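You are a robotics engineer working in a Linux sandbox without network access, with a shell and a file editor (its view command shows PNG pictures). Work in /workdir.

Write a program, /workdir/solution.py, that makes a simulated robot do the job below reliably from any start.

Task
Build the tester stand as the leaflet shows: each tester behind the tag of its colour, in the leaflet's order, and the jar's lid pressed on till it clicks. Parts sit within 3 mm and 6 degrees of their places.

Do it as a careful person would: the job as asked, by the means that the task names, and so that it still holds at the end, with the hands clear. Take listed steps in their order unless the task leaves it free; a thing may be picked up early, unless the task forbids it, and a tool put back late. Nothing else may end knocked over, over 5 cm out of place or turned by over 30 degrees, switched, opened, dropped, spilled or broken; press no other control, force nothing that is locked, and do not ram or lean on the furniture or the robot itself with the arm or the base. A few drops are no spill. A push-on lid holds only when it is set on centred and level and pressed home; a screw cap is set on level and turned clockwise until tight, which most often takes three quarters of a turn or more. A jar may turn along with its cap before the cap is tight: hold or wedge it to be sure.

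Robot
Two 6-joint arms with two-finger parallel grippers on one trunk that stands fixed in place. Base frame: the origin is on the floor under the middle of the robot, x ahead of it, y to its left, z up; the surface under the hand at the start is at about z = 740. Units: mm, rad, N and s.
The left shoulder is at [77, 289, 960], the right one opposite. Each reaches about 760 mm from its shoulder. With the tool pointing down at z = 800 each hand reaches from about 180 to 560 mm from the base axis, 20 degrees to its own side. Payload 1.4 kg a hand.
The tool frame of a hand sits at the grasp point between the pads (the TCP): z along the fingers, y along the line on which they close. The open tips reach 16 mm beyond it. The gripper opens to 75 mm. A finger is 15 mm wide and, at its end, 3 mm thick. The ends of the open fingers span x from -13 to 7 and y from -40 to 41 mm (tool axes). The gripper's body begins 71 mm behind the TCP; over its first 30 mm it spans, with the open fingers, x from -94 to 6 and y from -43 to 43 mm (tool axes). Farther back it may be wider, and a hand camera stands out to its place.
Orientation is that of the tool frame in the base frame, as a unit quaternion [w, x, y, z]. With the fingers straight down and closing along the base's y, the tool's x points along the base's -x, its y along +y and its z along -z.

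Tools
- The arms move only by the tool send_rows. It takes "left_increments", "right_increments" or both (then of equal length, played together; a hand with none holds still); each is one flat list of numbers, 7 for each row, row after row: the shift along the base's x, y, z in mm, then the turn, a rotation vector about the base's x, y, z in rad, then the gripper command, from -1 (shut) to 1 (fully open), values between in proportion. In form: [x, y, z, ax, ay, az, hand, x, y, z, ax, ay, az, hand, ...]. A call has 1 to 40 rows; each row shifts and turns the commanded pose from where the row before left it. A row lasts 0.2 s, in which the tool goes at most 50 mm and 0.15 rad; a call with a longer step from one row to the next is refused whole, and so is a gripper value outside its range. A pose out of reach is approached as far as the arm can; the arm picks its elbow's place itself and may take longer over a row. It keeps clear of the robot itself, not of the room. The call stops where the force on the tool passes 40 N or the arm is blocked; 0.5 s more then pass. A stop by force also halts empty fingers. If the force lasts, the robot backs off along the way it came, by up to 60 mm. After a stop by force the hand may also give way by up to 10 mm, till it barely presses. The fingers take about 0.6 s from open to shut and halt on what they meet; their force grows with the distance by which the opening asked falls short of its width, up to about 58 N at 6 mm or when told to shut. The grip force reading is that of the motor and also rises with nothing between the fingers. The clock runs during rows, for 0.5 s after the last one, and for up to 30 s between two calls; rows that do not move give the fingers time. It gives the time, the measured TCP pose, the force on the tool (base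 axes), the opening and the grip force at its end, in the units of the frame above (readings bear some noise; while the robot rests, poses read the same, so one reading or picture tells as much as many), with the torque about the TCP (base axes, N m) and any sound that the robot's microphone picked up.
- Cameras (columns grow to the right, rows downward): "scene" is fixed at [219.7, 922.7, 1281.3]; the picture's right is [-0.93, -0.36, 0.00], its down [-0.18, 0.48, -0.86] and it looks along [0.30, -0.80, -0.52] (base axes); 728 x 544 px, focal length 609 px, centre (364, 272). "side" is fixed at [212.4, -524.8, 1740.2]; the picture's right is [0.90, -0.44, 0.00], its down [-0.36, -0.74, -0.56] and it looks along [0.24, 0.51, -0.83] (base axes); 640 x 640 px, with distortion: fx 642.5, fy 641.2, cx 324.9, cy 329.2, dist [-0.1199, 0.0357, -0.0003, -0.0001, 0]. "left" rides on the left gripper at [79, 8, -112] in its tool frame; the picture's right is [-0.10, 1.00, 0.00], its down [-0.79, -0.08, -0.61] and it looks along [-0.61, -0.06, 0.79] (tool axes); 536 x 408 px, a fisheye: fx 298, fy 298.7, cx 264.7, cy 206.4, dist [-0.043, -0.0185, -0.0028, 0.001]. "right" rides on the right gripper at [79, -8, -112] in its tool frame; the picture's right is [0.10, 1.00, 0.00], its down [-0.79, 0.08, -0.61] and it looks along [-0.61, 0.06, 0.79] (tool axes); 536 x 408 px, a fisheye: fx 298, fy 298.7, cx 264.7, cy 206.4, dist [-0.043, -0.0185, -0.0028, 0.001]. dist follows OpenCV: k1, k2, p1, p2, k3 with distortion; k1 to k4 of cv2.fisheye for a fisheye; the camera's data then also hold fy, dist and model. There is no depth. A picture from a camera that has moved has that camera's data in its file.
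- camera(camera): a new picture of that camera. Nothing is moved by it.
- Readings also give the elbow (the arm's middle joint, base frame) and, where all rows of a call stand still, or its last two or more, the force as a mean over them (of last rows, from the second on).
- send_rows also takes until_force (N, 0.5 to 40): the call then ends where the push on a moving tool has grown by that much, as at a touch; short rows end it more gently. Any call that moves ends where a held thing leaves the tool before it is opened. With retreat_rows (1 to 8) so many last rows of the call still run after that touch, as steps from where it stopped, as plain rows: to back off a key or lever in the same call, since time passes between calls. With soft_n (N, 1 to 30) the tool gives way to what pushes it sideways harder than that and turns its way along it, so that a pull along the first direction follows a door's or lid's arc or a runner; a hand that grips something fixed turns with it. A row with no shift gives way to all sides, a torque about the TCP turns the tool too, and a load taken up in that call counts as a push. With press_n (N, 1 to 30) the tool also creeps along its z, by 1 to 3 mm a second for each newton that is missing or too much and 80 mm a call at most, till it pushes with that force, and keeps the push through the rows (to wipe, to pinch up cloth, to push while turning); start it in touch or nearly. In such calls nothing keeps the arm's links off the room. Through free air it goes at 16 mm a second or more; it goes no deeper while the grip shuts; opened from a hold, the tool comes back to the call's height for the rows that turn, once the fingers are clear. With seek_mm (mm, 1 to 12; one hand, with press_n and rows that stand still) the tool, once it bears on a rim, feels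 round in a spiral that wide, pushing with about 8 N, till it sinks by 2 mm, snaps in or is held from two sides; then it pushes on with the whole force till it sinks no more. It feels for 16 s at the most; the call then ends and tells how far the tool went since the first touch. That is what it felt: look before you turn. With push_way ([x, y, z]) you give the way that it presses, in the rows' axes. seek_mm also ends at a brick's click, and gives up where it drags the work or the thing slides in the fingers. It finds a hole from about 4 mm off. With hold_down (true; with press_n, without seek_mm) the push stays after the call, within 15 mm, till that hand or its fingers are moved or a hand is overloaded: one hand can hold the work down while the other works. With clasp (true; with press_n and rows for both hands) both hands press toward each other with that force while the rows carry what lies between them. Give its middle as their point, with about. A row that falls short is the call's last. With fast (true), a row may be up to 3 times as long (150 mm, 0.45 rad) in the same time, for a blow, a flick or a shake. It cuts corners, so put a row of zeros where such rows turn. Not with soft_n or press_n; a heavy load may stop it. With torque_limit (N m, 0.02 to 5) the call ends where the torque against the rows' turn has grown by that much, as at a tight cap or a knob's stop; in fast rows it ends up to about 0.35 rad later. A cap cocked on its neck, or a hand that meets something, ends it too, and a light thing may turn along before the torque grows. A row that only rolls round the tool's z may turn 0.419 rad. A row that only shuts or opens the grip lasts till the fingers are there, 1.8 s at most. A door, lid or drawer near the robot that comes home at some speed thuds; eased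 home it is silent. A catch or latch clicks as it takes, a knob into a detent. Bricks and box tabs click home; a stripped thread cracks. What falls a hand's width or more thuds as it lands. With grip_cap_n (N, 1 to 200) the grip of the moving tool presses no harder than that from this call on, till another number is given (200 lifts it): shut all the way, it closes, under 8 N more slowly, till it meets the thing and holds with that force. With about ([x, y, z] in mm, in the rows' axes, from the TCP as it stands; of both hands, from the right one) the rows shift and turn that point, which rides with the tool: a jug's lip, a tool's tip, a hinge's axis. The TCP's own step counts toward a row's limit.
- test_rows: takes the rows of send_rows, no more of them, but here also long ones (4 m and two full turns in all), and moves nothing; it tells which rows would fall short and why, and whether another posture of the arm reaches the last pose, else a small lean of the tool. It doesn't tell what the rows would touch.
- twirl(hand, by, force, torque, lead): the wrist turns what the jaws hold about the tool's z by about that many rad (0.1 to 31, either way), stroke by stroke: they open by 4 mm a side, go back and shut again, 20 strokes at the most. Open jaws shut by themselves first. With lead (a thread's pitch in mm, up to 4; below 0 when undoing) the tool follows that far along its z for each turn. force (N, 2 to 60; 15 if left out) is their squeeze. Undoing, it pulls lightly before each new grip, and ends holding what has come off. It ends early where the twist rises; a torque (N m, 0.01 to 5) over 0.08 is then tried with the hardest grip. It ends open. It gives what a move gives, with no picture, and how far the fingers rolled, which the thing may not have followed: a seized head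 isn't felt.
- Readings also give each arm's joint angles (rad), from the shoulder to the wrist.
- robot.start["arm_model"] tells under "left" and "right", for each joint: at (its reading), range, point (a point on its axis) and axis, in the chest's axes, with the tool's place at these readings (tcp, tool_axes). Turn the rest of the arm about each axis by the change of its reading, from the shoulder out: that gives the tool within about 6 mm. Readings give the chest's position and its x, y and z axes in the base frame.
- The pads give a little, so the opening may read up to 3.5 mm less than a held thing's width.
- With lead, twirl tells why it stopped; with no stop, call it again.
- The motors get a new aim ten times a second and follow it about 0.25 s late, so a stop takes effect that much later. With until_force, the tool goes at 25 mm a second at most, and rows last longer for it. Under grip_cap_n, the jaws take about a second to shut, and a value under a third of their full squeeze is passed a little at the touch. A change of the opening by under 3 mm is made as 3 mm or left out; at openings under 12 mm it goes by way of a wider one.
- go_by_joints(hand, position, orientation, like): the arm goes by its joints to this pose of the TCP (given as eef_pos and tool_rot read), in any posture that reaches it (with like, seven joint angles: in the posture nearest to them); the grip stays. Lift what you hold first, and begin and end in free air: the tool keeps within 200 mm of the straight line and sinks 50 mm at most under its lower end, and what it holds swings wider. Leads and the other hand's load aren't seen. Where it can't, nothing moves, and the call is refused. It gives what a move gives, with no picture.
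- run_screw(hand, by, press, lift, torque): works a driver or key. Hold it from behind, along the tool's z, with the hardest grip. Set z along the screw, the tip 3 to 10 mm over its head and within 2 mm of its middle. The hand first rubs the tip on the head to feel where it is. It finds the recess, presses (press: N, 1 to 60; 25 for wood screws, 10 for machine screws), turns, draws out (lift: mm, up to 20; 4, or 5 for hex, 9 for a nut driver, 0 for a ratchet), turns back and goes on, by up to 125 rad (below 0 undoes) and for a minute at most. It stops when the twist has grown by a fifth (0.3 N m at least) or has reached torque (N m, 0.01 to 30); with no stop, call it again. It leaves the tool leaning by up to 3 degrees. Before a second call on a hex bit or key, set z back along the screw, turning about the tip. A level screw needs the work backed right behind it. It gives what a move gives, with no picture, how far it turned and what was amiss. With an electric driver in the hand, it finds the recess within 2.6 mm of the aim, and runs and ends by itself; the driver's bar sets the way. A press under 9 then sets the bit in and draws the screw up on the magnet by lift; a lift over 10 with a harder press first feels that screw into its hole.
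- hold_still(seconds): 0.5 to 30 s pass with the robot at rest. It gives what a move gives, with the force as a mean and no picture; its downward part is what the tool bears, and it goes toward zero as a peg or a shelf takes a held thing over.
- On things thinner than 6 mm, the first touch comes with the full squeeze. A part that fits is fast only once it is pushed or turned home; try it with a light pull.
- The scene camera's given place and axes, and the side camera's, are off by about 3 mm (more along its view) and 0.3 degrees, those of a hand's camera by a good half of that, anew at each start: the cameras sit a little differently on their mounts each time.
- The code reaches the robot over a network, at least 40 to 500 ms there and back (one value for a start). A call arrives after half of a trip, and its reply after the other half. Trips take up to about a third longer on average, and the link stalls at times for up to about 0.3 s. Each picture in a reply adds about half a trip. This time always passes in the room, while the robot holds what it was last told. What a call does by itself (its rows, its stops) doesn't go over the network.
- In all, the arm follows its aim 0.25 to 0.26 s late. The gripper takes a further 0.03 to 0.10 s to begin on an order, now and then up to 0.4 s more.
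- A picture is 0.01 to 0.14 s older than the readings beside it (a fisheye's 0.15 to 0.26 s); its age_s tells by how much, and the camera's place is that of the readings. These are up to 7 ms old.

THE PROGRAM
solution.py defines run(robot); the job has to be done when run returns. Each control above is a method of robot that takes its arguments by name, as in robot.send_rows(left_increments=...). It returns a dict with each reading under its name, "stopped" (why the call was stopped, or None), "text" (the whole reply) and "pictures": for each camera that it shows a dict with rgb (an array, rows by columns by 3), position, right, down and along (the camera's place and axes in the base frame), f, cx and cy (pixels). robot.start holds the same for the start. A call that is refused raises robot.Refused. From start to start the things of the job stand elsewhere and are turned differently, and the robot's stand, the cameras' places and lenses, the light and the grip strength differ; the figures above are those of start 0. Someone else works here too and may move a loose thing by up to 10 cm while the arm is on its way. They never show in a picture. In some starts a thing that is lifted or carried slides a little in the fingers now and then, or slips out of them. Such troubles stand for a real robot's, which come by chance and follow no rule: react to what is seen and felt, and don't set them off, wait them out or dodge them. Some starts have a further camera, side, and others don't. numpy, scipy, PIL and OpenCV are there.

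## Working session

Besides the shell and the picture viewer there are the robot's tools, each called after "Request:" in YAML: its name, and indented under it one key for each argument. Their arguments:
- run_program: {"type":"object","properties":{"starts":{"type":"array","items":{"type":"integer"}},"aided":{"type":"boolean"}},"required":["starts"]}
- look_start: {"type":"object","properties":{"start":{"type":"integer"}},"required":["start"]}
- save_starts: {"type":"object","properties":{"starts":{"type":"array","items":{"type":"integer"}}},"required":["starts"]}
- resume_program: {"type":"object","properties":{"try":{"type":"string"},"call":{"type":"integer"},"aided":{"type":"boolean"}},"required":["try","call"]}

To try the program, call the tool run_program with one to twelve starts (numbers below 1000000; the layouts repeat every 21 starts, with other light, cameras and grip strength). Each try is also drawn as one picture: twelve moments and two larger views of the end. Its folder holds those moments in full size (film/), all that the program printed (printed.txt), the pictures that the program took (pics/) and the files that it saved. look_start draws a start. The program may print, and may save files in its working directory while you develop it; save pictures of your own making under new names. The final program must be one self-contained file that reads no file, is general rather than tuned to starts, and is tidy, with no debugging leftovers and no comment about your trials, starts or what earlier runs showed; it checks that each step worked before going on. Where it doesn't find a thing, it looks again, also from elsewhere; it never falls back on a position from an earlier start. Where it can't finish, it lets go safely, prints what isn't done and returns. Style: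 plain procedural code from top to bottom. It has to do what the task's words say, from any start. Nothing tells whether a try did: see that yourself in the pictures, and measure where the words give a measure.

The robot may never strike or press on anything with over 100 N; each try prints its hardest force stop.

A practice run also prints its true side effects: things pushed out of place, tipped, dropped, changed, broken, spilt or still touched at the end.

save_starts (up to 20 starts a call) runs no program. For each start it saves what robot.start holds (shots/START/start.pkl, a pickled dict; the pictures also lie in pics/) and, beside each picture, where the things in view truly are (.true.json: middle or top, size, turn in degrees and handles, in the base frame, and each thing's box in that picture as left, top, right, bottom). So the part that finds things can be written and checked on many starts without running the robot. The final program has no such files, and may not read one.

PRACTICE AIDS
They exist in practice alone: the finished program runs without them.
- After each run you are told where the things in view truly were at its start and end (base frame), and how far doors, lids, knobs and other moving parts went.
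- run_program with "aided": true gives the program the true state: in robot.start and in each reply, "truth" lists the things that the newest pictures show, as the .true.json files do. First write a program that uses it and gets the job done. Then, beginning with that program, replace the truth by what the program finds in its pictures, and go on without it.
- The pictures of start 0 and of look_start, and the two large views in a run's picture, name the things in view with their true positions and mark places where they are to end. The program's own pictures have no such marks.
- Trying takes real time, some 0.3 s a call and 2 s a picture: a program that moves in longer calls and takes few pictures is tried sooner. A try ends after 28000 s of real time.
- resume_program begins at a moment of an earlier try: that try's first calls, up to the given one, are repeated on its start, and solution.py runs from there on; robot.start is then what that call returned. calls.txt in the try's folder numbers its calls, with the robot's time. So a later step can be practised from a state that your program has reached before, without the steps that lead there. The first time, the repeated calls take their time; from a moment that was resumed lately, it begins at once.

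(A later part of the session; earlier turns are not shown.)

View /workdir/viz/v.png

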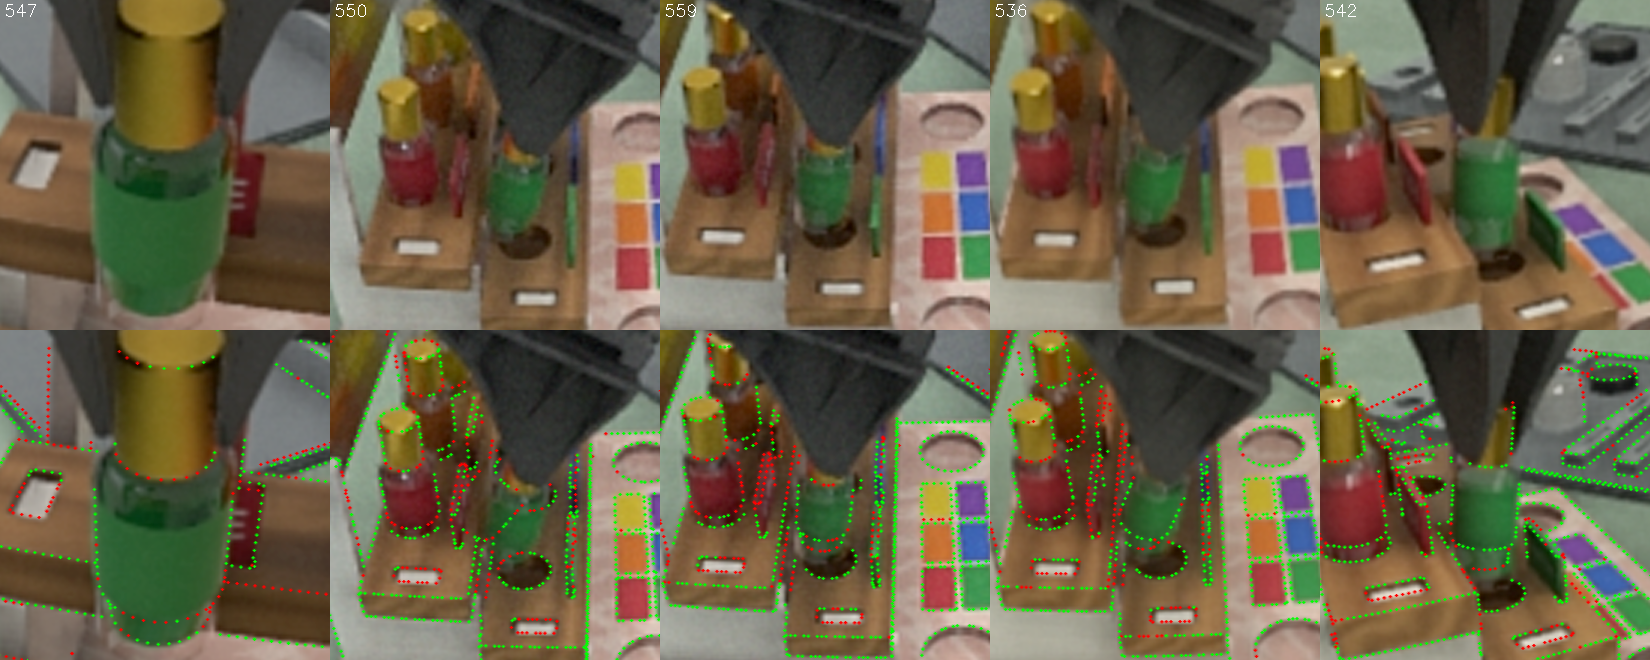

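```bash
cd /workdir && ls && wc -l src/*.py && cat src/p7_hand.py
```

```text
b.sh
ba1.pkl
bak
dev
dims.json
kin.pkl
lg.sh
mk.sh
pics
runs
shots
solution.py
src
start0
tools
tr.sh
viz
   113 src/dev.py
   208 src/p1_geo.py
   226 src/p2_model.py
   387 src/p3_sight.py
   314 src/p4_arm.py
   294 src/p5_find.py
   320 src/p6_plan.py
   350 src/p7_hand.py
   178 src/p8_drag.py
    66 src/p9_job.py
  2456 total


# ---------------------------------------------------------------- handling

def view_merit(hand, T, points, busy, slant):
    """How well a hand at T sees points past the balls of the busy arm; slant is the cost of a flat view."""
    q, miss = solve(hand, T)
    if miss > 1 or slack(hand, q) < 0.1:
        return -10.0
    balls, C = arm_balls(hand, q), T @ NODES['camera ' + hand]['T']
    room = min(gap(balls, obstacles(), 40), ball_gap(balls, busy) - 25)
    rays, ranges, centres = unit(points - C[:3, 3]), norm(points - C[:3, 3]), busy[:, :3] - C[:3, 3]
    along = rays @ centres.T
    hidden = ((norm(centres) ** 2 - along ** 2 < busy[:, 3] ** 2) & (along < ranges[:, None] - 10)).any(1)
    fingers = [(SHAPES['finger +'], T @ shift(y=37)), (SHAPES['finger -'], T @ shift(y=-37)), (SHAPES['palm'], T)]
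    hidden |= cast(FURNITURE + on_table() + fingers, C[:3, 3], rays)[0] < ranges - 10
    hidden |= (abs(rays @ C[:3, 0]) > 0.68) | (abs(rays @ C[:3, 1]) > 0.58)
    return 1 - hidden.mean() - ranges.mean() / 700 - slant * (1 + rays[:, 2].mean()) + min(room - 35, 0) / 15


def watch(hand, points, busy_poses=(), stay=0.12, slant=0.0):
    """Puts a free hand where its camera sees points, clear of the other hand's poses.

    Stay is the worth of not moving; below zero, it asks for a view from another side.
    """
    worker, middle = other(hand), points.mean(0)
    sight = unit(middle - where('camera ' + hand)[:3, 3])
    stances = [solve(worker, T)[0] for T in busy_poses] or [joints(worker)]
    busy = np.vstack([arm_balls(worker, q, load=False) for q in stances])
    options = [(view_merit(hand, where(hand), points, busy, slant) + stay, None)]
    for off, tilt, far in itertools.product(range(-60, 61, 20), (0, 15, 30, 45), (220, 280, 350, 430)):
        T = pointing(bearing(hand, middle) + off, tilt)
        T[:3, 3] = middle - apply(T, NODES['camera ' + hand]['T'][:3, 3] + far * unit([-0.27, 0, 1]))
        change = min(0.5, norm(sight - T[:3, :3] @ unit([-0.27, 0, 1])))
        options.append((view_merit(hand, T, points, busy, slant) + change * (stay < 0), T))
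    for _, T in sorted(options, key=lambda option: -option[0])[:8]:
        spare, path = (0, []) if T is None else route(hand, T)
        log('watch', hand, round(_, 2), None if T is None else six(T), round(spare))
        if spare > -6:
            if path:
                drive(hand, path)
            break
    if ARM[hand]['opening'] < 70:
        set_fingers(hand, 75)


def grip(hand, name, grasp, opening, width, hover=18):
    """Closes the fingers gently on a thing; grasp is the tool's pose in the thing's frame."""
    travel(hand, backed_off(where(name) @ grasp, hover + 25))
    expect(hand, name)
    if abs(ARM[hand]['opening'] - opening) > 2:
        set_fingers(hand, opening)
    glide(hand, backed_off(where(name) @ grasp, hover))
    expect(hand, name)
    settle(hand, backed_off(where(name) @ grasp, hover))
    glide(hand, where(name) @ grasp, 6)
    if name != 'plinth':
        look(hand, name, SHIFTS[:2])
    if settle(hand, where(name) @ grasp, 3.5, 2):
        rows = [joints(hand)] * 4
        if kind_of(name) in PLATES and not holder_of(name) and width > 10 and where(name)[2, 2] < 0.5:
            drive(hand, rows, [spring(hand, rows[0], -force * UP) for force in (1, 2, 2.5, 2.5)])
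            send(hand, [ARM[hand]['aim']] * 2, [-1, -1], grip_cap_n=14)
        else:
            set_fingers(hand, 0, grip_cap_n=14)
    log('shut', six(inv(where(name) @ grasp) @ where(hand)), ARM[hand]['opening'])
    ARM[hand]['hold'] = ARM[hand]['opening']
    if not max(1.0, width - 4) < ARM[hand]['hold'] < width + 2:
        let_go(hand, opening)
        loosen(name, freedom(name, 4))
        raise Trouble(f'the fingers missed the {name}')


def squeeze(hand):
    set_fingers(hand, 0, grip_cap_n=200)


def let_go(hand, opening):
    set_fingers(hand, opening)
    glide(hand, backed_off(where(hand), 50), 8)


def squared(name, grasp):
    """Notes that the fingers have centred and squared a part."""
    A = twist(grasp)
    H, E = np.zeros((3, len(BELIEF['cov']))), NODES[name]['T'] @ grasp
    loosen(name, A @ spread(0.5, 1 + abs(E[1, 3]) / 2, 0.5, 3, 1, 2) @ A.T)
    H[:, NODES[name]['states']] = twist(inv(grasp))[[1, 3, 5]]
    constrain(H, -np.r_[E[1, 3], rotvec(E[:3, :3])[[0, 2]]], [0.4, 0.012, 0.03])


HOVER = dict(side=30, step=22, board=30, tag=22, tester=28, cup=35, jar=30, lid=18)


def pick(name, hand, grasp, aside, width):
    kind = kind_of(name)
    log('PICK', hand, name, grasp[:3, 3], np.degrees(np.arccos(-grasp[2, 2])).round(), width, aside[1,3])
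    askew = solve(hand, shift(z=10) @ where(name) @ grasp)[1] > 5
    grip(hand, name, grasp @ aside, width + PICK_ROOM, width, HOVER[kind])
    hang(name, hand)
    if not askew:
        squeeze(hand)
    glide(hand, shift(z=ENTRY[kind][3] + 14) @ where(hand), 5)
    if askew:
        squeeze(hand)
    squared(name, grasp)


def set_down(holder, hand, name):
    """Stands a held part on the table or a tray, where a hand can take it on."""
    W = choose_place(holder, hand, name)
    log('SET DOWN', holder, six(W))
    ROBOT['spin'] = picking(holder, name, W, inv(NODES[name]['T']), ARM[holder]['hold'])[1]
    travel(holder, tool_for(name, shift(z=35) @ W))
    look(holder, name, SHIFTS)
    glide(holder, tool_for(name, shift(z=5) @ W), 6)
    settle(holder, tool_for(name, shift(z=5) @ W), 2, 2)
    play(holder, name, [(5, W, -1.5 * UP, (0, 0, 0)), (2, W, -1.5 * UP, (0, 0, 0))])
    set_fingers(holder, 0)
    floor = next((tray for tray in STOCK if W[2, 3] > TABLE and over(tray, W[None, :2, 3])[0]), None)
    W = shift(*where(name)[:2, 3], W[2, 3]) @ turn(z=yaw_of(where(name)))
    put(name, floor, inv(where(floor)) @ W, on_surface(3, 2))
    let_go(holder, ARM[holder]['hold'] + PLACE_ROOM + 2)


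def hand_over(name, W, grasp, width):
    """Passes a part to the other hand, which takes it at the pose W with a grasp."""
    giver = holder_of(name)
    taker = other(giver)
    log('HAND OVER', giver, six(W), six(grasp))
    park(taker)
    travel(giver, W @ inv(NODES[name]['T']))
    look(giver, name, SHIFTS)
    grip(taker, name, grasp, width + PICK_ROOM, width)
    hang(name, taker)
    squeeze(taker)
    let_go(giver, ARM[giver]['hold'] + PICK_ROOM)
    squared(name, grasp)
    look(giver, name, SHIFTS)


def regrip(hand, name):
    """Changes the hold on a part for one that suits its place: by way of the table, or else of the other hand."""
    while not can_stand(name, inv(NODES[name]['T'])):
        hand_over(name, *next_hand_over(hand, name))
        if held(hand):
            return
    set_down(holder_of(name), hand, name)
    park(other(hand))
    pick(name, *choose_grasp(hand, name, 0)[1:])


def well_held(hand, name):
    """Whether a hand holds a part by a grasp that was meant for its place, and still reaches that place."""
    return held(hand) and not ROBOT['makeshift'] and placing(hand, name, inv(NODES[name]['T']))[0] > -20


def take(hand, name, daring):
    """Gets a part into a hand. One that lies awkwardly is lifted in whatever way works, and gripped anew."""
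    if not holder_of(name):
        ease, *way = choose_grasp(hand, name, daring)
        log('ease', round(ease, 1))
        ROBOT['makeshift'] = ease < (-30 if kind_of(name) in PLATES and where(name)[2, 2] > 0.9 else 3 * daring - 8)
        if ROBOT['makeshift']:
            way = choose_rescue(name, daring)
            park(other(way[0]))
        pick(name, *way)
    if not well_held(hand, name):
        regrip(hand, name)
        ROBOT['makeshift'] = False
        park(other(hand))
        park(hand)


def unsteady_frame(degrees):
    """The sides have play in their slots, and the whole frame can lean with them."""
    mode = np.zeros(len(BELIEF['cov']))
    for name in FRAME:
        if NODES[name]['parent'] == 'plinth':
            mode[NODES[name]['states']] = sway(name), 0, 0, 0, kind_of(name) == 'side', 0
            loosen(name, spread(0.1, 0.05, 0.02, 0.02, 0.2 * (kind_of(name) == 'side'), 0.02))
    BELIEF['cov'] += np.outer(mode, mode) * np.radians(degrees) ** 2


def note_seated(name):
    """Puts a part in its seat, with the play that it has there."""
    wobble = dict(tag=2.0, tester=1.5, cup=1.0, jar=1.0).get(kind_of(name), 0.2)
    put(name, BASES[name], inv(where(BASES[name])) @ seat_of(name),
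        spread(0.4, 0.3, 0.1, wobble, 0.3 + wobble / 2, 0.3), True)


def tool_for(name, W):
    return W @ turn(z=ROBOT['spin']) @ inv(NODES[name]['T'])


def play(hand, name, keys):
    """Leads a held part through keys: rows, pose, force and the point it acts at (seat's axes)."""
    seat, poses, forces, points = seat_of(name), [], [], []
    last = (where(name) @ turn(z=-ROBOT['spin']), np.zeros(3), np.array(keys[0][3], float))
    for rows, W, force, point in keys:
        for f in np.arange(1, rows + 1) / rows:
            poses.append(blend(last[0], W, f))
            forces.append(seat[:3, :3] @ (last[1] + f * (force - last[1])))
            points.append(apply(poses[-1], last[2] + f * (point - last[2])))
        last = W, np.array(force, float), np.array(point, float)
    path = joint_path(hand, [tool_for(name, W) for W in poses])
    return drive(hand, path, [spring(hand, *row) for row in zip(path, forces, points)])


def seat_error(name):
    return inv(seat_of(name)) @ where(name) @ turn(z=-ROBOT['spin'])


def proud(name):
    """How far (mm) the highest part of a thing's foot is above its seat."""
    form = NODES[name]['shape']
    foot = form['skin'][form['skin'][:, 2] < form['low'][2] + 0.1]
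    return apply(seat_error(name), foot)[:, 2].max() - form['low'][2]


def circling(name, push):
    """Keys that work a part home: it is rocked, and drawn round in circles as wide as the frame's play."""
    form, keys = NODES[name]['shape'], []
    play_x, rock = frame_play(name) + 2 * (name in FRAME[2:]), np.minimum(3, 90 / form['high'][1::-1])
    for a in np.radians(np.arange(180, 720, 90)):
        W = seat_of(name) @ shift(x=play_x * np.cos(a)) @ turn(*rock * (np.sin(a), np.cos(a)))
        keys.append((3 + int(play_x / 4), W, (2.5 * np.cos(a), 2 * np.sin(a), -push), (0, 0, 0)))
    return keys


def watch_grip(camera, name):
    """Looks at a held part. If it has slid far, the way to its place has to be planned anew.

    A tester swings easily by its cap. The smaller parts show a slide only to the camera that carries them.
    """
    before, tester = NODES[name]['T'], kind_of(name) == 'tester'
    if tester:
        loosen(name, in_fingers(name, spread(0.3, 0.1, 0.3, 0.2, 2 if held(camera) else 3, 0.2)))
    pic = look(camera, name, SHIFTS if held(camera) or tester or name in FRAME else (0,))
    log('inhand', six(inv(before) @ NODES[name]['T']))
    if apart(before, NODES[name]['T'])[1] > 7:
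        raise Trouble(f'the {name} has slid in the fingers')
    return pic


def aim(hand, name):
    """Brings a held part just over its seat, by the pictures of both hands; returns whether it got there.

    A step comes in from the front, as there is no room behind it.
    """
    depth, standoff = ENTRY[kind_of(name)][3], 16 * (kind_of(name) == 'step')
    above = tool_for(name, entry_pose(name, depth + 31) @ shift(y=-standoff))
    travel(hand, above if solve(hand, above)[1] < 1 else shift(z=-13) @ above)
    loosen(name, spread(0.5, 0.5, 0.5, 0.5, 0.5, 0.5))
    watch_grip(hand, name)
    if name in FRAME:
        watch_grip(other(hand), name)
    glide(hand, tool_for(name, entry_pose(name, depth + 6) @ shift(y=-0.4 * standoff)), 6)
    pics = [watch_grip(camera, name) for camera in (hand, other(hand))]
    if all('plinth' in pic['astray'] for pic in pics):
        NODES['plinth']['lost'] = True
        raise Trouble('the stand is not where it was')
    near = settle(hand, tool_for(name, entry_pose(name, depth + 5)), 0.8)
    log('aimed', six(inv(entry_pose(name, depth + 5)) @ where(name) @ turn(z=-ROBOT['spin'])))
    return near


def press_lid(hand):
    """Presses the lid on, harder each time, and returns whether it has clicked."""
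    for force in (10, 18, 26, 33):
        if ROBOT['clicked']:
            break
        level = seat_of('lid') @ shift(z=seat_error('lid')[2, 3]), -force * UP, (0, 0, 0)
        play(hand, 'lid', [(6, *level), (4, *level)])
        log('press', force, six(seat_error('lid')), ROBOT['reply'][hand + '_contact_force'])
    return ROBOT['clicked']


def feel_in(hand, name):
    """Sets the leading corner down, draws it against the rim, then rights the part and presses it."""
    corner, _, inset, depth = ENTRY[kind_of(name)]
    lead, bias = np.r_[corner, 0], -2.0 * np.r_[np.sign(inset), 0]
    home = seat_of(name), -3 * UP, (0, 0, 0)
    rim = depth - 10 * (name == 'board')
    keys = [(4, entry_pose(name, depth - 2), (0, 0, 0), lead), (2, entry_pose(name, rim - 2), -2.0 * UP, lead)]
    if kind_of(name) == 'tag':
        give = pose(where('plinth')[:3, 0] * frame_play(BASES[name]))
        keys += [(4, entry_pose(name, rim - 3, 1, (1, 0)), (0, 2, -2), lead),
                 (3, entry_pose(name, rim - 4, (0.4, 1), (1, 0)), (0, 1, -2), lead),
                 (6, give @ entry_pose(name, rim - 4, (0.3, 1), 0), (3.5, 0.5, -1.5), lead),
                 (5, give @ entry_pose(name, depth / 3, 0, 0), (2, 0, -2.5), 0.5 * lead)]
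    else:
        keys += [(5, entry_pose(name, rim - 3, 1, 0), bias - 2.0 * UP, lead),
                 (6, entry_pose(name, depth / 3, 0, 0), 0.5 * bias - 2.5 * UP, 0.5 * lead)]
    play(hand, name, keys + [(3, *home)])
    log('pressed', six(seat_error(name)), proud(name).round(1))
    if name == 'lid':
        return press_lid(hand)
    for push in (3, 6, 9):
        astray = kind_of(name) == 'tag' and abs(seat_error(name)[1, 3]) > 4
        if astray or proud(name) < (1 if push == 3 else 2.2) or (push > 3 and proud(name) > rim - 2):
            break
        play(hand, name, [(1, *home), *circling(name, push), (3, *home)])
        log('wiggled', six(seat_error(name)), proud(name).round(1))
    off = abs(seat_error(name)[:2, 3]) - (10 + frame_play(name), 6 if kind_of(name) in ('tag', 'board') else 14)
    return -5 < proud(name) < 3.5 and off.max() < 0


def insert(hand, name, again):
    """Puts a held part in its seat. At a further attempt it is watched from elsewhere, and then gripped anew."""
    depth, skin_points = ENTRY[kind_of(name)][3], NODES[name]['shape']['skin']
    ROBOT['spin'] = placing(hand, name, inv(NODES[name]['T']))[1]
    hover, ROBOT['clicked'] = entry_pose(name, depth + 6), False
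    watch(other(hand), apply(hover, skin_points[skin_points[:, 2] < 20]),
          [tool_for(name, shift(z=z) @ hover) for z in (-depth, 40)], -1 if again else 0.12)
    for _ in range(3):
        near = aim(hand, name)
        checkpoint(name + ' aim')
        if near and feel_in(hand, name):
            play(hand, name, [(4, ideal_seat(name) @ shift(z=seat_error(name)[2, 3]), -0.5 * UP, (0, 0, 0))])
            return
        set_fingers(hand, 0)
        glide(hand, shift(z=max(10, depth + 10 - seat_error(name)[2, 3])) @ where(hand), 5)
        unsteady_frame(2)
    ROBOT['makeshift'] = again and can_stand(name, inv(NODES[name]['T']))
    raise Trouble(f'the {name} does not go in')


def sits(hand, name):
    """Whether the pictures show a part in its seat. A doubt has to hold from a second place."""
    for again in (False, True):
        if again:
            watch(hand, apply(seat_of(name), NODES[name]['shape']['skin']), stay=-1, slant=0.5)
        note_seated(name)
        unsteady_frame(2)
        shares = look(other(hand), name)['share'][name], look(hand, name, SHIFTS)['share'][name]
        log('DONE', name, six(seat_error(name)), 'lean', np.degrees(frame_lean()).round(1), true_error(name))
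        if max(shares) > 0.58 and norm(seat_error(name)[:2, 3]) < 3 and proud(name) < 2.8:
            return True
    NODES[name]['lost'] = max(shares) <= 0.58
    return False


def release(hand, name):
    set_fingers(hand, 0)
    log('relaxed', six(seat_error(name)))
    note_seated(name)
    let_go(hand, WIDTH[kind_of(name)] + PLACE_ROOM)
    if not sits(hand, name):
        raise Trouble(f'the {name} does not sit in its place')
```

```bash
cd /workdir && cat src/p3_sight.py
```

```text
# ------------------------------------------------------------------ filter
# Each node hangs on a parent (None is the room) and has six error states: a
# small shift and turn in its own frame, or, for a hand, its joints' errors.

BELIEF = {'cov': np.zeros((0, 0))}


def spread(x, y, z, about_x, about_y, about_z):
    return np.diag(np.r_[x, y, z, np.radians([about_x, about_y, about_z])] ** 2)


def on_surface(mm, degrees):
    return spread(mm, mm, 0.1, 0.03, 0.03, degrees)


def put(name, parent, T, cov, socket=False):
    """Sets a node anew, with no memory of what was known of it."""
    if name not in NODES:
        start = len(BELIEF['cov'])
        kind = name if name in SHAPES else name.split()[0]
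        NODES[name] = dict(states=slice(start, start + 6), shape=SHAPES.get(kind), lost=False, seen=True)
        BELIEF['cov'] = np.pad(BELIEF['cov'], (0, 6))
    NODES[name].update(parent=parent, T=T, socket=socket)
    states = NODES[name]['states']
    BELIEF['cov'][states], BELIEF['cov'][:, states] = 0, 0
    loosen(name, cov)


def loosen(name, cov):
    states = NODES[name]['states']
    BELIEF['cov'][states, states] += cov


def joints(hand):
    """The true joint angles, as far as they are known."""
    return ARM[hand]['read'] + NODES[hand]['T']


def where(name):
    if name is None:
        return np.eye(4)
    if name in HANDS:
        return chain(name, joints(name))[0]
    return where(NODES[name]['parent']) @ NODES[name]['T']


def lineage(name):
    return [] if name is None else [name] + lineage(NODES[name]['parent'])


def leverage(name):
    """The node's twist in the room for each error state."""
    A = np.zeros((6, len(BELIEF['cov'])))
    for link in lineage(name):
        if link in HANDS:
            A[:, NODES[link]['states']] = jacobian(link, joints(link), np.zeros(3))[1]
            link = 'mount ' + link
        A[:, NODES[link]['states']] = twist(where(link))
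    return A


def hang(name, parent):
    """Gives a node a new parent and leaves it where it is."""
    W, F = where(name), np.eye(len(BELIEF['cov']))
    F[NODES[name]['states']] = np.linalg.solve(twist(W), leverage(name) - leverage(parent))
    BELIEF['cov'] = F @ BELIEF['cov'] @ F.T
    NODES[name].update(parent=parent, T=inv(where(parent)) @ W)


def correct(errors):
    for name, node in NODES.items():
        e = errors[node['states']]
        node['T'] = node['T'] + e if name in HANDS else node['T'] @ pose(e[:3], rot(e[3:]))


def constrain(H, wanted, sigma):
    """A Kalman update: H times the errors is measured as wanted."""
    cov = BELIEF['cov']
    gain = np.linalg.solve(H @ cov @ H.T + np.diag(np.square(sigma)), H @ cov).T
    correct(gain @ wanted)
    cov = cov - gain @ H @ cov
    BELIEF['cov'] = (cov + cov.T) / 2


def drift(hand):
    """The joints' errors change as the arm moves."""
    arm = ARM[hand]
    moved, arm['looked'] = abs(arm['read'] - arm['looked']), arm['read']
    moved[1:4] += 0.3 * norm(moved[1:4])
    change = np.minimum(0.022 * moved, (0.007, 0.009, 0.015, 0.012, 0.01, 0.01))
    loosen(hand, np.diag(np.minimum(moved, 0.0025) ** 2 + change ** 2 + 1e-8))


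def remember():
    return BELIEF['cov'].copy(), {name: dict(node) for name, node in NODES.items()}


def restore(memory):
    BELIEF['cov'] = memory[0].copy()
    for name, node in memory[1].items():
        NODES[name].update(node)


def things():
    return [name for name, node in NODES.items()
            if node['shape'] and not any(NODES[link]['lost'] for link in lineage(name))]


def scenery():
    """Shapes and poses of all things and of both hands, by name."""
    items = {name: (NODES[name]['shape'], where(name)) for name in things()}
    for hand in HANDS:
        T, half = where(hand), ARM[hand]['opening'] / 2
        items[hand + ' +'] = SHAPES['finger +'], T @ shift(y=half)
        items[hand + ' -'] = SHAPES['finger -'], T @ shift(y=-half)
        items[hand + ' palm'] = SHAPES['palm'], T
    return items


# ------------------------------------------------------------------- sight

def log_colour(colour):
    return np.log(colour + 10.0)


def subset(samples, keep):
    return {key: value[keep] for key, value in samples.items()}


def in_picture(pic, pixels, border=4):
    size = np.array(pic['rgb'].shape[1::-1])
    ok = ((pixels > border) & (pixels < size - 1 - border)).all(-1)
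    return ok & (norm(pixels - size / 2) < 275) if pic.get('model') == 'fisheye' else ok


def edge_samples(pic, names, items, spacing=3.0):
    """Points on the edges that the picture should show, with their contrast.

    Along a faint outline the light decides which side is the brighter one.
    """
    C, keys, rows = where(pic['node']), list(items), []
    eye, to_camera, models = C[:3, 3], inv(C), list(items.values())
    for name in names:
        form, W = items[name]
        local, r = form['points'].copy(), form['outline']
        toward = (apply(inv(W), eye) - local) * [1, 1, 0]
        lean = np.minimum(abs(r) / (norm(toward) + 1e-9), 1)
        local += ((abs(r) * lean)[:, None] * unit(toward)
                  + (r * np.sqrt(1 - lean ** 2))[:, None] * np.cross(UP, unit(toward)))
        P = apply(W, local)
        Pc = apply(to_camera, P)
        pixel = project(pic, Pc)
        along = project(pic, Pc + form['tangents'] @ (to_camera @ W)[:3, :3].T) - pixel
        ok = in_picture(pic, pixel) | ('wide' in pic)
        ok &= (Pc[:, 2] > 0.45 * norm(Pc)) & (norm(along) * norm(Pc) > 0.24 * pic['f'])
        ok &= np.diff(np.floor(np.cumsum(2 * norm(along)) / spacing), prepend=-1) > 0
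        k = keys.index(name)
        rows.append((np.full(ok.sum(), k), 1000 * k + form['edge'][ok], P[ok], pixel[ok],
                     unit(along[ok])[:, ::-1] * [-1, 1]))
    s = dict(zip(('item', 'edge', 'point', 'pixel', 'normal'), map(np.concatenate, zip(*rows))))
    s['range'] = norm(s['point'] - eye)
    s = subset(s, cast(models, eye, unit(s['point'] - eye))[0] > s['range'] - 0.6)
    beside = s['pixel'][:, None] + np.array([-2.5, -0.4, 0.4, 2.5])[:, None] * s['normal'][:, None]
    depth, colour, item = cast(models, eye, sight_line(pic, beside.reshape(-1, 2)) @ C[:3, :3].T)
    depth, colour, item = depth.reshape(-1, 4), log_colour(colour).reshape(-1, 4, 3), item.reshape(-1, 4)
    step, own = colour[:, 2] - colour[:, 1], item == s['item'][:, None]
    outline = (abs(depth[:, 1] - depth[:, 2]) > 5) | (item[:, 1] != item[:, 2])
    s['faint'] = outline & (norm(step) < 0.6)
    s['contrast'] = np.where(s['faint'], 0.6, norm(step))
    s['hue'], s['level'] = unit(step), np.exp(colour[:, 1:3].mean(1))
    clean = norm(colour[:, 3] - colour[:, 0] - step) < 0.35 * s['contrast']
    s['shading'] = (np.ptp(step, axis=1) < 0.15) & own[:, 1:3].all(1) & (s['contrast'] < 1.3) & ~s['faint']
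    s['sure'] = (np.where(clean, 1, 0.25) * np.where(s['shading'], 0.25, 1) * np.where(s['faint'], 0.6, 1)
                 * np.clip(s['contrast'] / 0.6, 0, 1))
    s['name'] = np.array(keys)[s['item']]
    covered = ((depth < s['range'][:, None] - 6) & ~own).any(1)
    return subset(s, (s['contrast'] > 0.22) & ~covered)


def colours_at(pic, blur, pixels):
    if blur not in pic:
        pic[blur] = cv2.GaussianBlur(pic['rgb'].astype(np.float32), (0, 0), blur)
    flat = pixels.reshape(-1, 2).astype(np.float32)
    grid = np.pad(flat, ((0, 256 - len(flat) % 256), (0, 0))).reshape(-1, 256, 2)
    values = cv2.remap(pic[blur], grid, None, cv2.INTER_LINEAR, borderMode=cv2.BORDER_REPLICATE)
    return values.reshape(-1, 3)[:len(flat)].reshape(*pixels.shape[:-1], 3)


def find_edges(pic, s, reach):
    """For each sample, the offset (pixels) to the best fitting edge and its quality."""
    offsets = np.arange(-reach - 1.5, reach + 1.51, 0.5)
    across = s['pixel'][:, None] + offsets[:, None] * s['normal'][:, None]
    along = (s['normal'][:, ::-1] * [1, -1])[:, None]
    profile = sum(colours_at(pic, 0.7, across + a * along) for a in (-1.2, 0, 1.2)) / 3
    rise = (profile[:, 4:] - profile[:, :-4]) / s['level'][:, None]
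    change, offsets = log_colour(profile[:, 4:]) - log_colour(profile[:, :-4]), offsets[2:-2]
    faint = s['faint'][:, None]
    slope, match = (np.where(faint, norm(v), np.einsum('nsc,nc->ns', v, s['hue'])) for v in (rise, change))
    quality = np.clip(match / (0.3 * s['contrast'][:, None]), 0, 1.3)
    shadow = (~s['faint'] * (0.6 - abs(s['hue'].mean(1))))[:, None, None] * change.mean(2, keepdims=True)
    quality *= (match > 0.5 * norm(change - shadow)) & (match > 0.05 + 0.05 * faint)
    peak = (slope[:, 1:-1] >= slope[:, :-2]) & (slope[:, 1:-1] > slope[:, 2:])
    score = quality[:, 1:-1] * peak * np.exp(-0.5 * (offsets[1:-1] / reach) ** 2)
    row, best = np.arange(len(score)), score.argmax(1) + 1
    a, b, c = slope[row, best - 1], slope[row, best], slope[row, best + 1]
    offset = offsets[best] + 0.25 * (a - c) / np.minimum(a - 2 * b + c, -1e-9)
    found = score.max(1) > 0.1
    return np.where(found, offset, 0), np.where(found, np.minimum(quality[row, best], 1), 0)


def edge_scores(pic, s, pixels, blur):
    """How well the samples fit (up to 1) when moved to each set of pixels."""
    change = (log_colour(colours_at(pic, blur, pixels + s['normal'] * blur))
              - log_colour(colours_at(pic, blur, pixels - s['normal'] * blur)))
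    size, alike = norm(change), np.einsum('znc,nc->zn', change, s['hue'])
    match = np.where(s['faint'], np.minimum(size - 0.05, 0.17), 1.5 * alike - 0.5 * size)
    return np.clip(match / (0.35 * s['contrast']), -0.3, 1) @ s['sure'] / s['sure'].sum()


def pixel_leverage(pic, s, root):
    """How the samples' pixels move with z, where the errors are root times z."""
    C, own = where(pic['node']), leverage(pic['node'])
    Pc = apply(inv(C), s['point'])
    J = np.stack([project(pic, Pc + 0.1 * C[k, :3]) - s['pixel'] for k in range(3)], -1) * 10
    J = np.concatenate([J, np.cross(s['point'][:, None], J)], -1)
    B = np.zeros((len(J), 2, root.shape[1]))
    for name in np.unique(s['name']):
        node, mine = name if name in NODES else name.split()[0], s['name'] == name
        B[mine] = J[mine] @ ((leverage(node) - own) @ root)
    return B


def sweep(pic, s, root):
    """A coarse random search over the errors that move the edges most."""
    s = subset(s, RNG.permutation(len(s['item']))[:250])
    B = pixel_leverage(pic, s, root)
    _, size, ways = np.linalg.svd(B.reshape(-1, B.shape[2]) / np.sqrt(len(B)), full_matrices=False)
    ways, size = ways[size > 0.7], size[size > 0.7]
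    if not len(size):
        return np.zeros(B.shape[2])
    B, best, width, blur = B @ ways.T, np.zeros((1, len(size))), 1.3 * size, 4.0
    while width.max() > 0.4:
        blur = min(blur, max(1.0, 2 ** np.round(np.log2(width.max() / 3))))
        tries = best[RNG.integers(len(best), size=400)] + RNG.normal(size=(400, len(size))) * width / size
        tries = np.vstack([best, tries])
        score = edge_scores(pic, s, s['pixel'] + np.einsum('nak,zk->zna', B, tries), blur)
        best = tries[np.argsort(0.006 * (tries ** 2).sum(1) - score)[:10]]
        width = np.minimum(width, 0.55 * width.max())
    return best[0] @ ways


def fit(pic, names, enough=0.5):
    """Fits the named things to a picture and returns the share of edges that agree.

    The filter is left as it was unless that share is enough.
    """
    memory, size = remember(), len(BELIEF['cov'])
    root, z = np.linalg.cholesky(BELIEF['cov'] + 1e-11 * np.eye(size)), np.zeros(size)
    for reach in (0, 3, 2, 1.5):
        s = edge_samples(pic, names, scenery(), 2.0 if len(names) == 1 else 3.0)
        if s['sure'].sum() < 10:
            restore(memory)
            return UNSEEN
        if not reach:
            move = sweep(pic, s, root)
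        else:
            offset, quality = find_edges(pic, s, reach)
            H = np.einsum('na,nak->nk', s['normal'], pixel_leverage(pic, s, root))
            _, edge, count = np.unique(s['edge'], return_inverse=True, return_counts=True)
            item = np.unique(s['item'], return_inverse=True)[1]
            trust = np.array([TRUST.get(name.split()[-1], 1.0) for name in s['name']])
            shared = 0.15 ** 2 + (0.15 * pic['f'] / s['range']) ** 2
            base = quality * trust * s['sure'] / (0.4 ** 2 + count[edge] * shared)
            telling = s['sure'] * np.where((s['faint'] | s['shading']) & (quality == 0), 0.4, 1)
            leeway = np.maximum(1.2, np.where(s['name'] == 'cup', 2, 1) * pic['f'] / s['range'])
            move = np.zeros(size)
            for again in range(4):
                error = offset - H @ move
                good = (quality > 0) & (abs(error) < leeway)
                weight = base / (1 + (error / (0.3 * reach)) ** 2)
                if again or reach < 3:
                    agreeing = np.bincount(item, good * telling) / np.bincount(item, telling)
                    weight *= np.clip(5 * agreeing - 1.5, 0.01, 1)[item]
                normal = np.eye(size) + H.T * weight @ H
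                move = np.linalg.solve(normal, H.T * weight @ offset - z)
        z += move
        correct(root @ move)
    share = np.average(good, weights=telling)
    if share < enough:
        restore(memory)
    else:
        cov = root @ np.linalg.solve(normal, root.T)
        BELIEF['cov'] = (cov + cov.T) / 2
    return share


UNSEEN, SHIFTS, SQUAT = -1.0, (0, 2, 6), ('cup', 'jar', 'lid')
TRUST = {'+': 0.1, '-': 0.1, 'tray': 0.3, 'jar': 0.4}


def snap(camera):
    """A new picture; one from a hand that is still creeping is taken again."""
    for _ in range(4):
        pic = dict(ROBOT['link'].camera(camera=camera)['pictures'][camera], node='camera ' + camera)
        if camera not in HANDS:
            break
        arm = ARM[camera]
        before, arm['pose'] = arm['pose'], camera_pose(pic) @ inv(arm['bracket'])
        arm['read'] = solve(camera, mount_error(camera) @ arm['pose'], arm['read'], arm['stops'])[0]
        if apart(before, arm['pose'])[0] < 1.2:
            break
    for hand in HANDS:
        drift(hand)
    return pic


def family(name):
    return [member for member in things() if name in lineage(member)]


def middle_of(name):
    form = NODES[name]['shape']
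    return (form['low'] + form['high']) / 2


def in_own_frame(name, W, cov):
    """Turns a spread in the room's axes, about a thing's middle, into one in its own frame."""
    A = twist(pose(middle_of(name), W[:3, :3].T))
    return A @ cov @ A.T


def in_fingers(name, cov):
    """Turns a spread in the tool's frame into one in the frame of the thing that it holds."""
    A = twist(inv(NODES[name]['T']))
    return A @ cov @ A.T


def freedom(name, mm):
    """How a thing may have shifted unseen: between the fingers, in its socket or on its floor."""
    if NODES[name]['parent'] in HANDS:
        return in_fingers(name, spread(mm, mm / 3, mm, mm / 2, 2 * mm, mm / 2))
    if NODES[name]['socket']:
        return spread(mm / 3, mm / 3, mm / 3, mm, mm, mm / 3)
    return in_own_frame(name, where(name), on_surface(mm, mm))


def fit_shifted(pic, name, shifts):
    """Fits a thing, giving it more freedom (mm) only where that fits clearly better.

    A long one that is held and still fits badly may have swung round between the fingers.
    """
    memory, best = remember(), (2 * UNSEEN, None)
    swings = (15, -15, 30, -30, 45, -45) * bool(holder_of(name) and shifts == SHIFTS and name not in SQUAT)
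    for mm, swing in [(mm, 0) for mm in shifts] + [(4, swing) for swing in swings]:
        if mm and not UNSEEN < best[0] < (0.6 if swing else 0.87 - mm / 40):
            break
        restore(memory)
        NODES[name]['T'] = turn(y=swing) @ NODES[name]['T']
        loosen(name, freedom(name, mm))
        share = fit(pic, family(name))
        if not mm or share > max(best[0] + 0.13, 0.68):
            best = share, remember()
    restore(best[1])
    return best[0]


def look(camera, wanted=None, shifts=(0,)):
    """Takes a picture and fits the known things to it, largest group first, then the wanted one."""
    pic, items, shares = snap(camera), scenery(), {}
    for name in things():
        loosen(name, spread(0.03, 0.03, 0.003, 0.001, 0.001, 0.02))
    groups = {root: [name for name in family(root) if name != wanted] for root in things()
              if NODES[root]['parent'] is None and root != wanted}
    sizes = {root: edge_samples(pic, names, items)['sure'].sum() for root, names in groups.items()}
    roots = [root for root in sorted(sizes, key=sizes.get, reverse=True) if sizes[root] > 15]
    for enough in (0.6, 0.5):
        shares = {root: fit(pic, groups[root], enough) for root in roots}
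        if not shares or max(shares.values()) > enough or camera not in HANDS:
            break
        loosen(camera, np.eye(6) * 0.012 ** 2)
    pic['astray'] = [root for root in roots if UNSEEN < shares[root] < 0.4 and sizes[root] > 50]
    pic['share'] = shares
    if wanted:
        shares[wanted] = fit_shifted(pic, wanted, shifts)
    return pic
```

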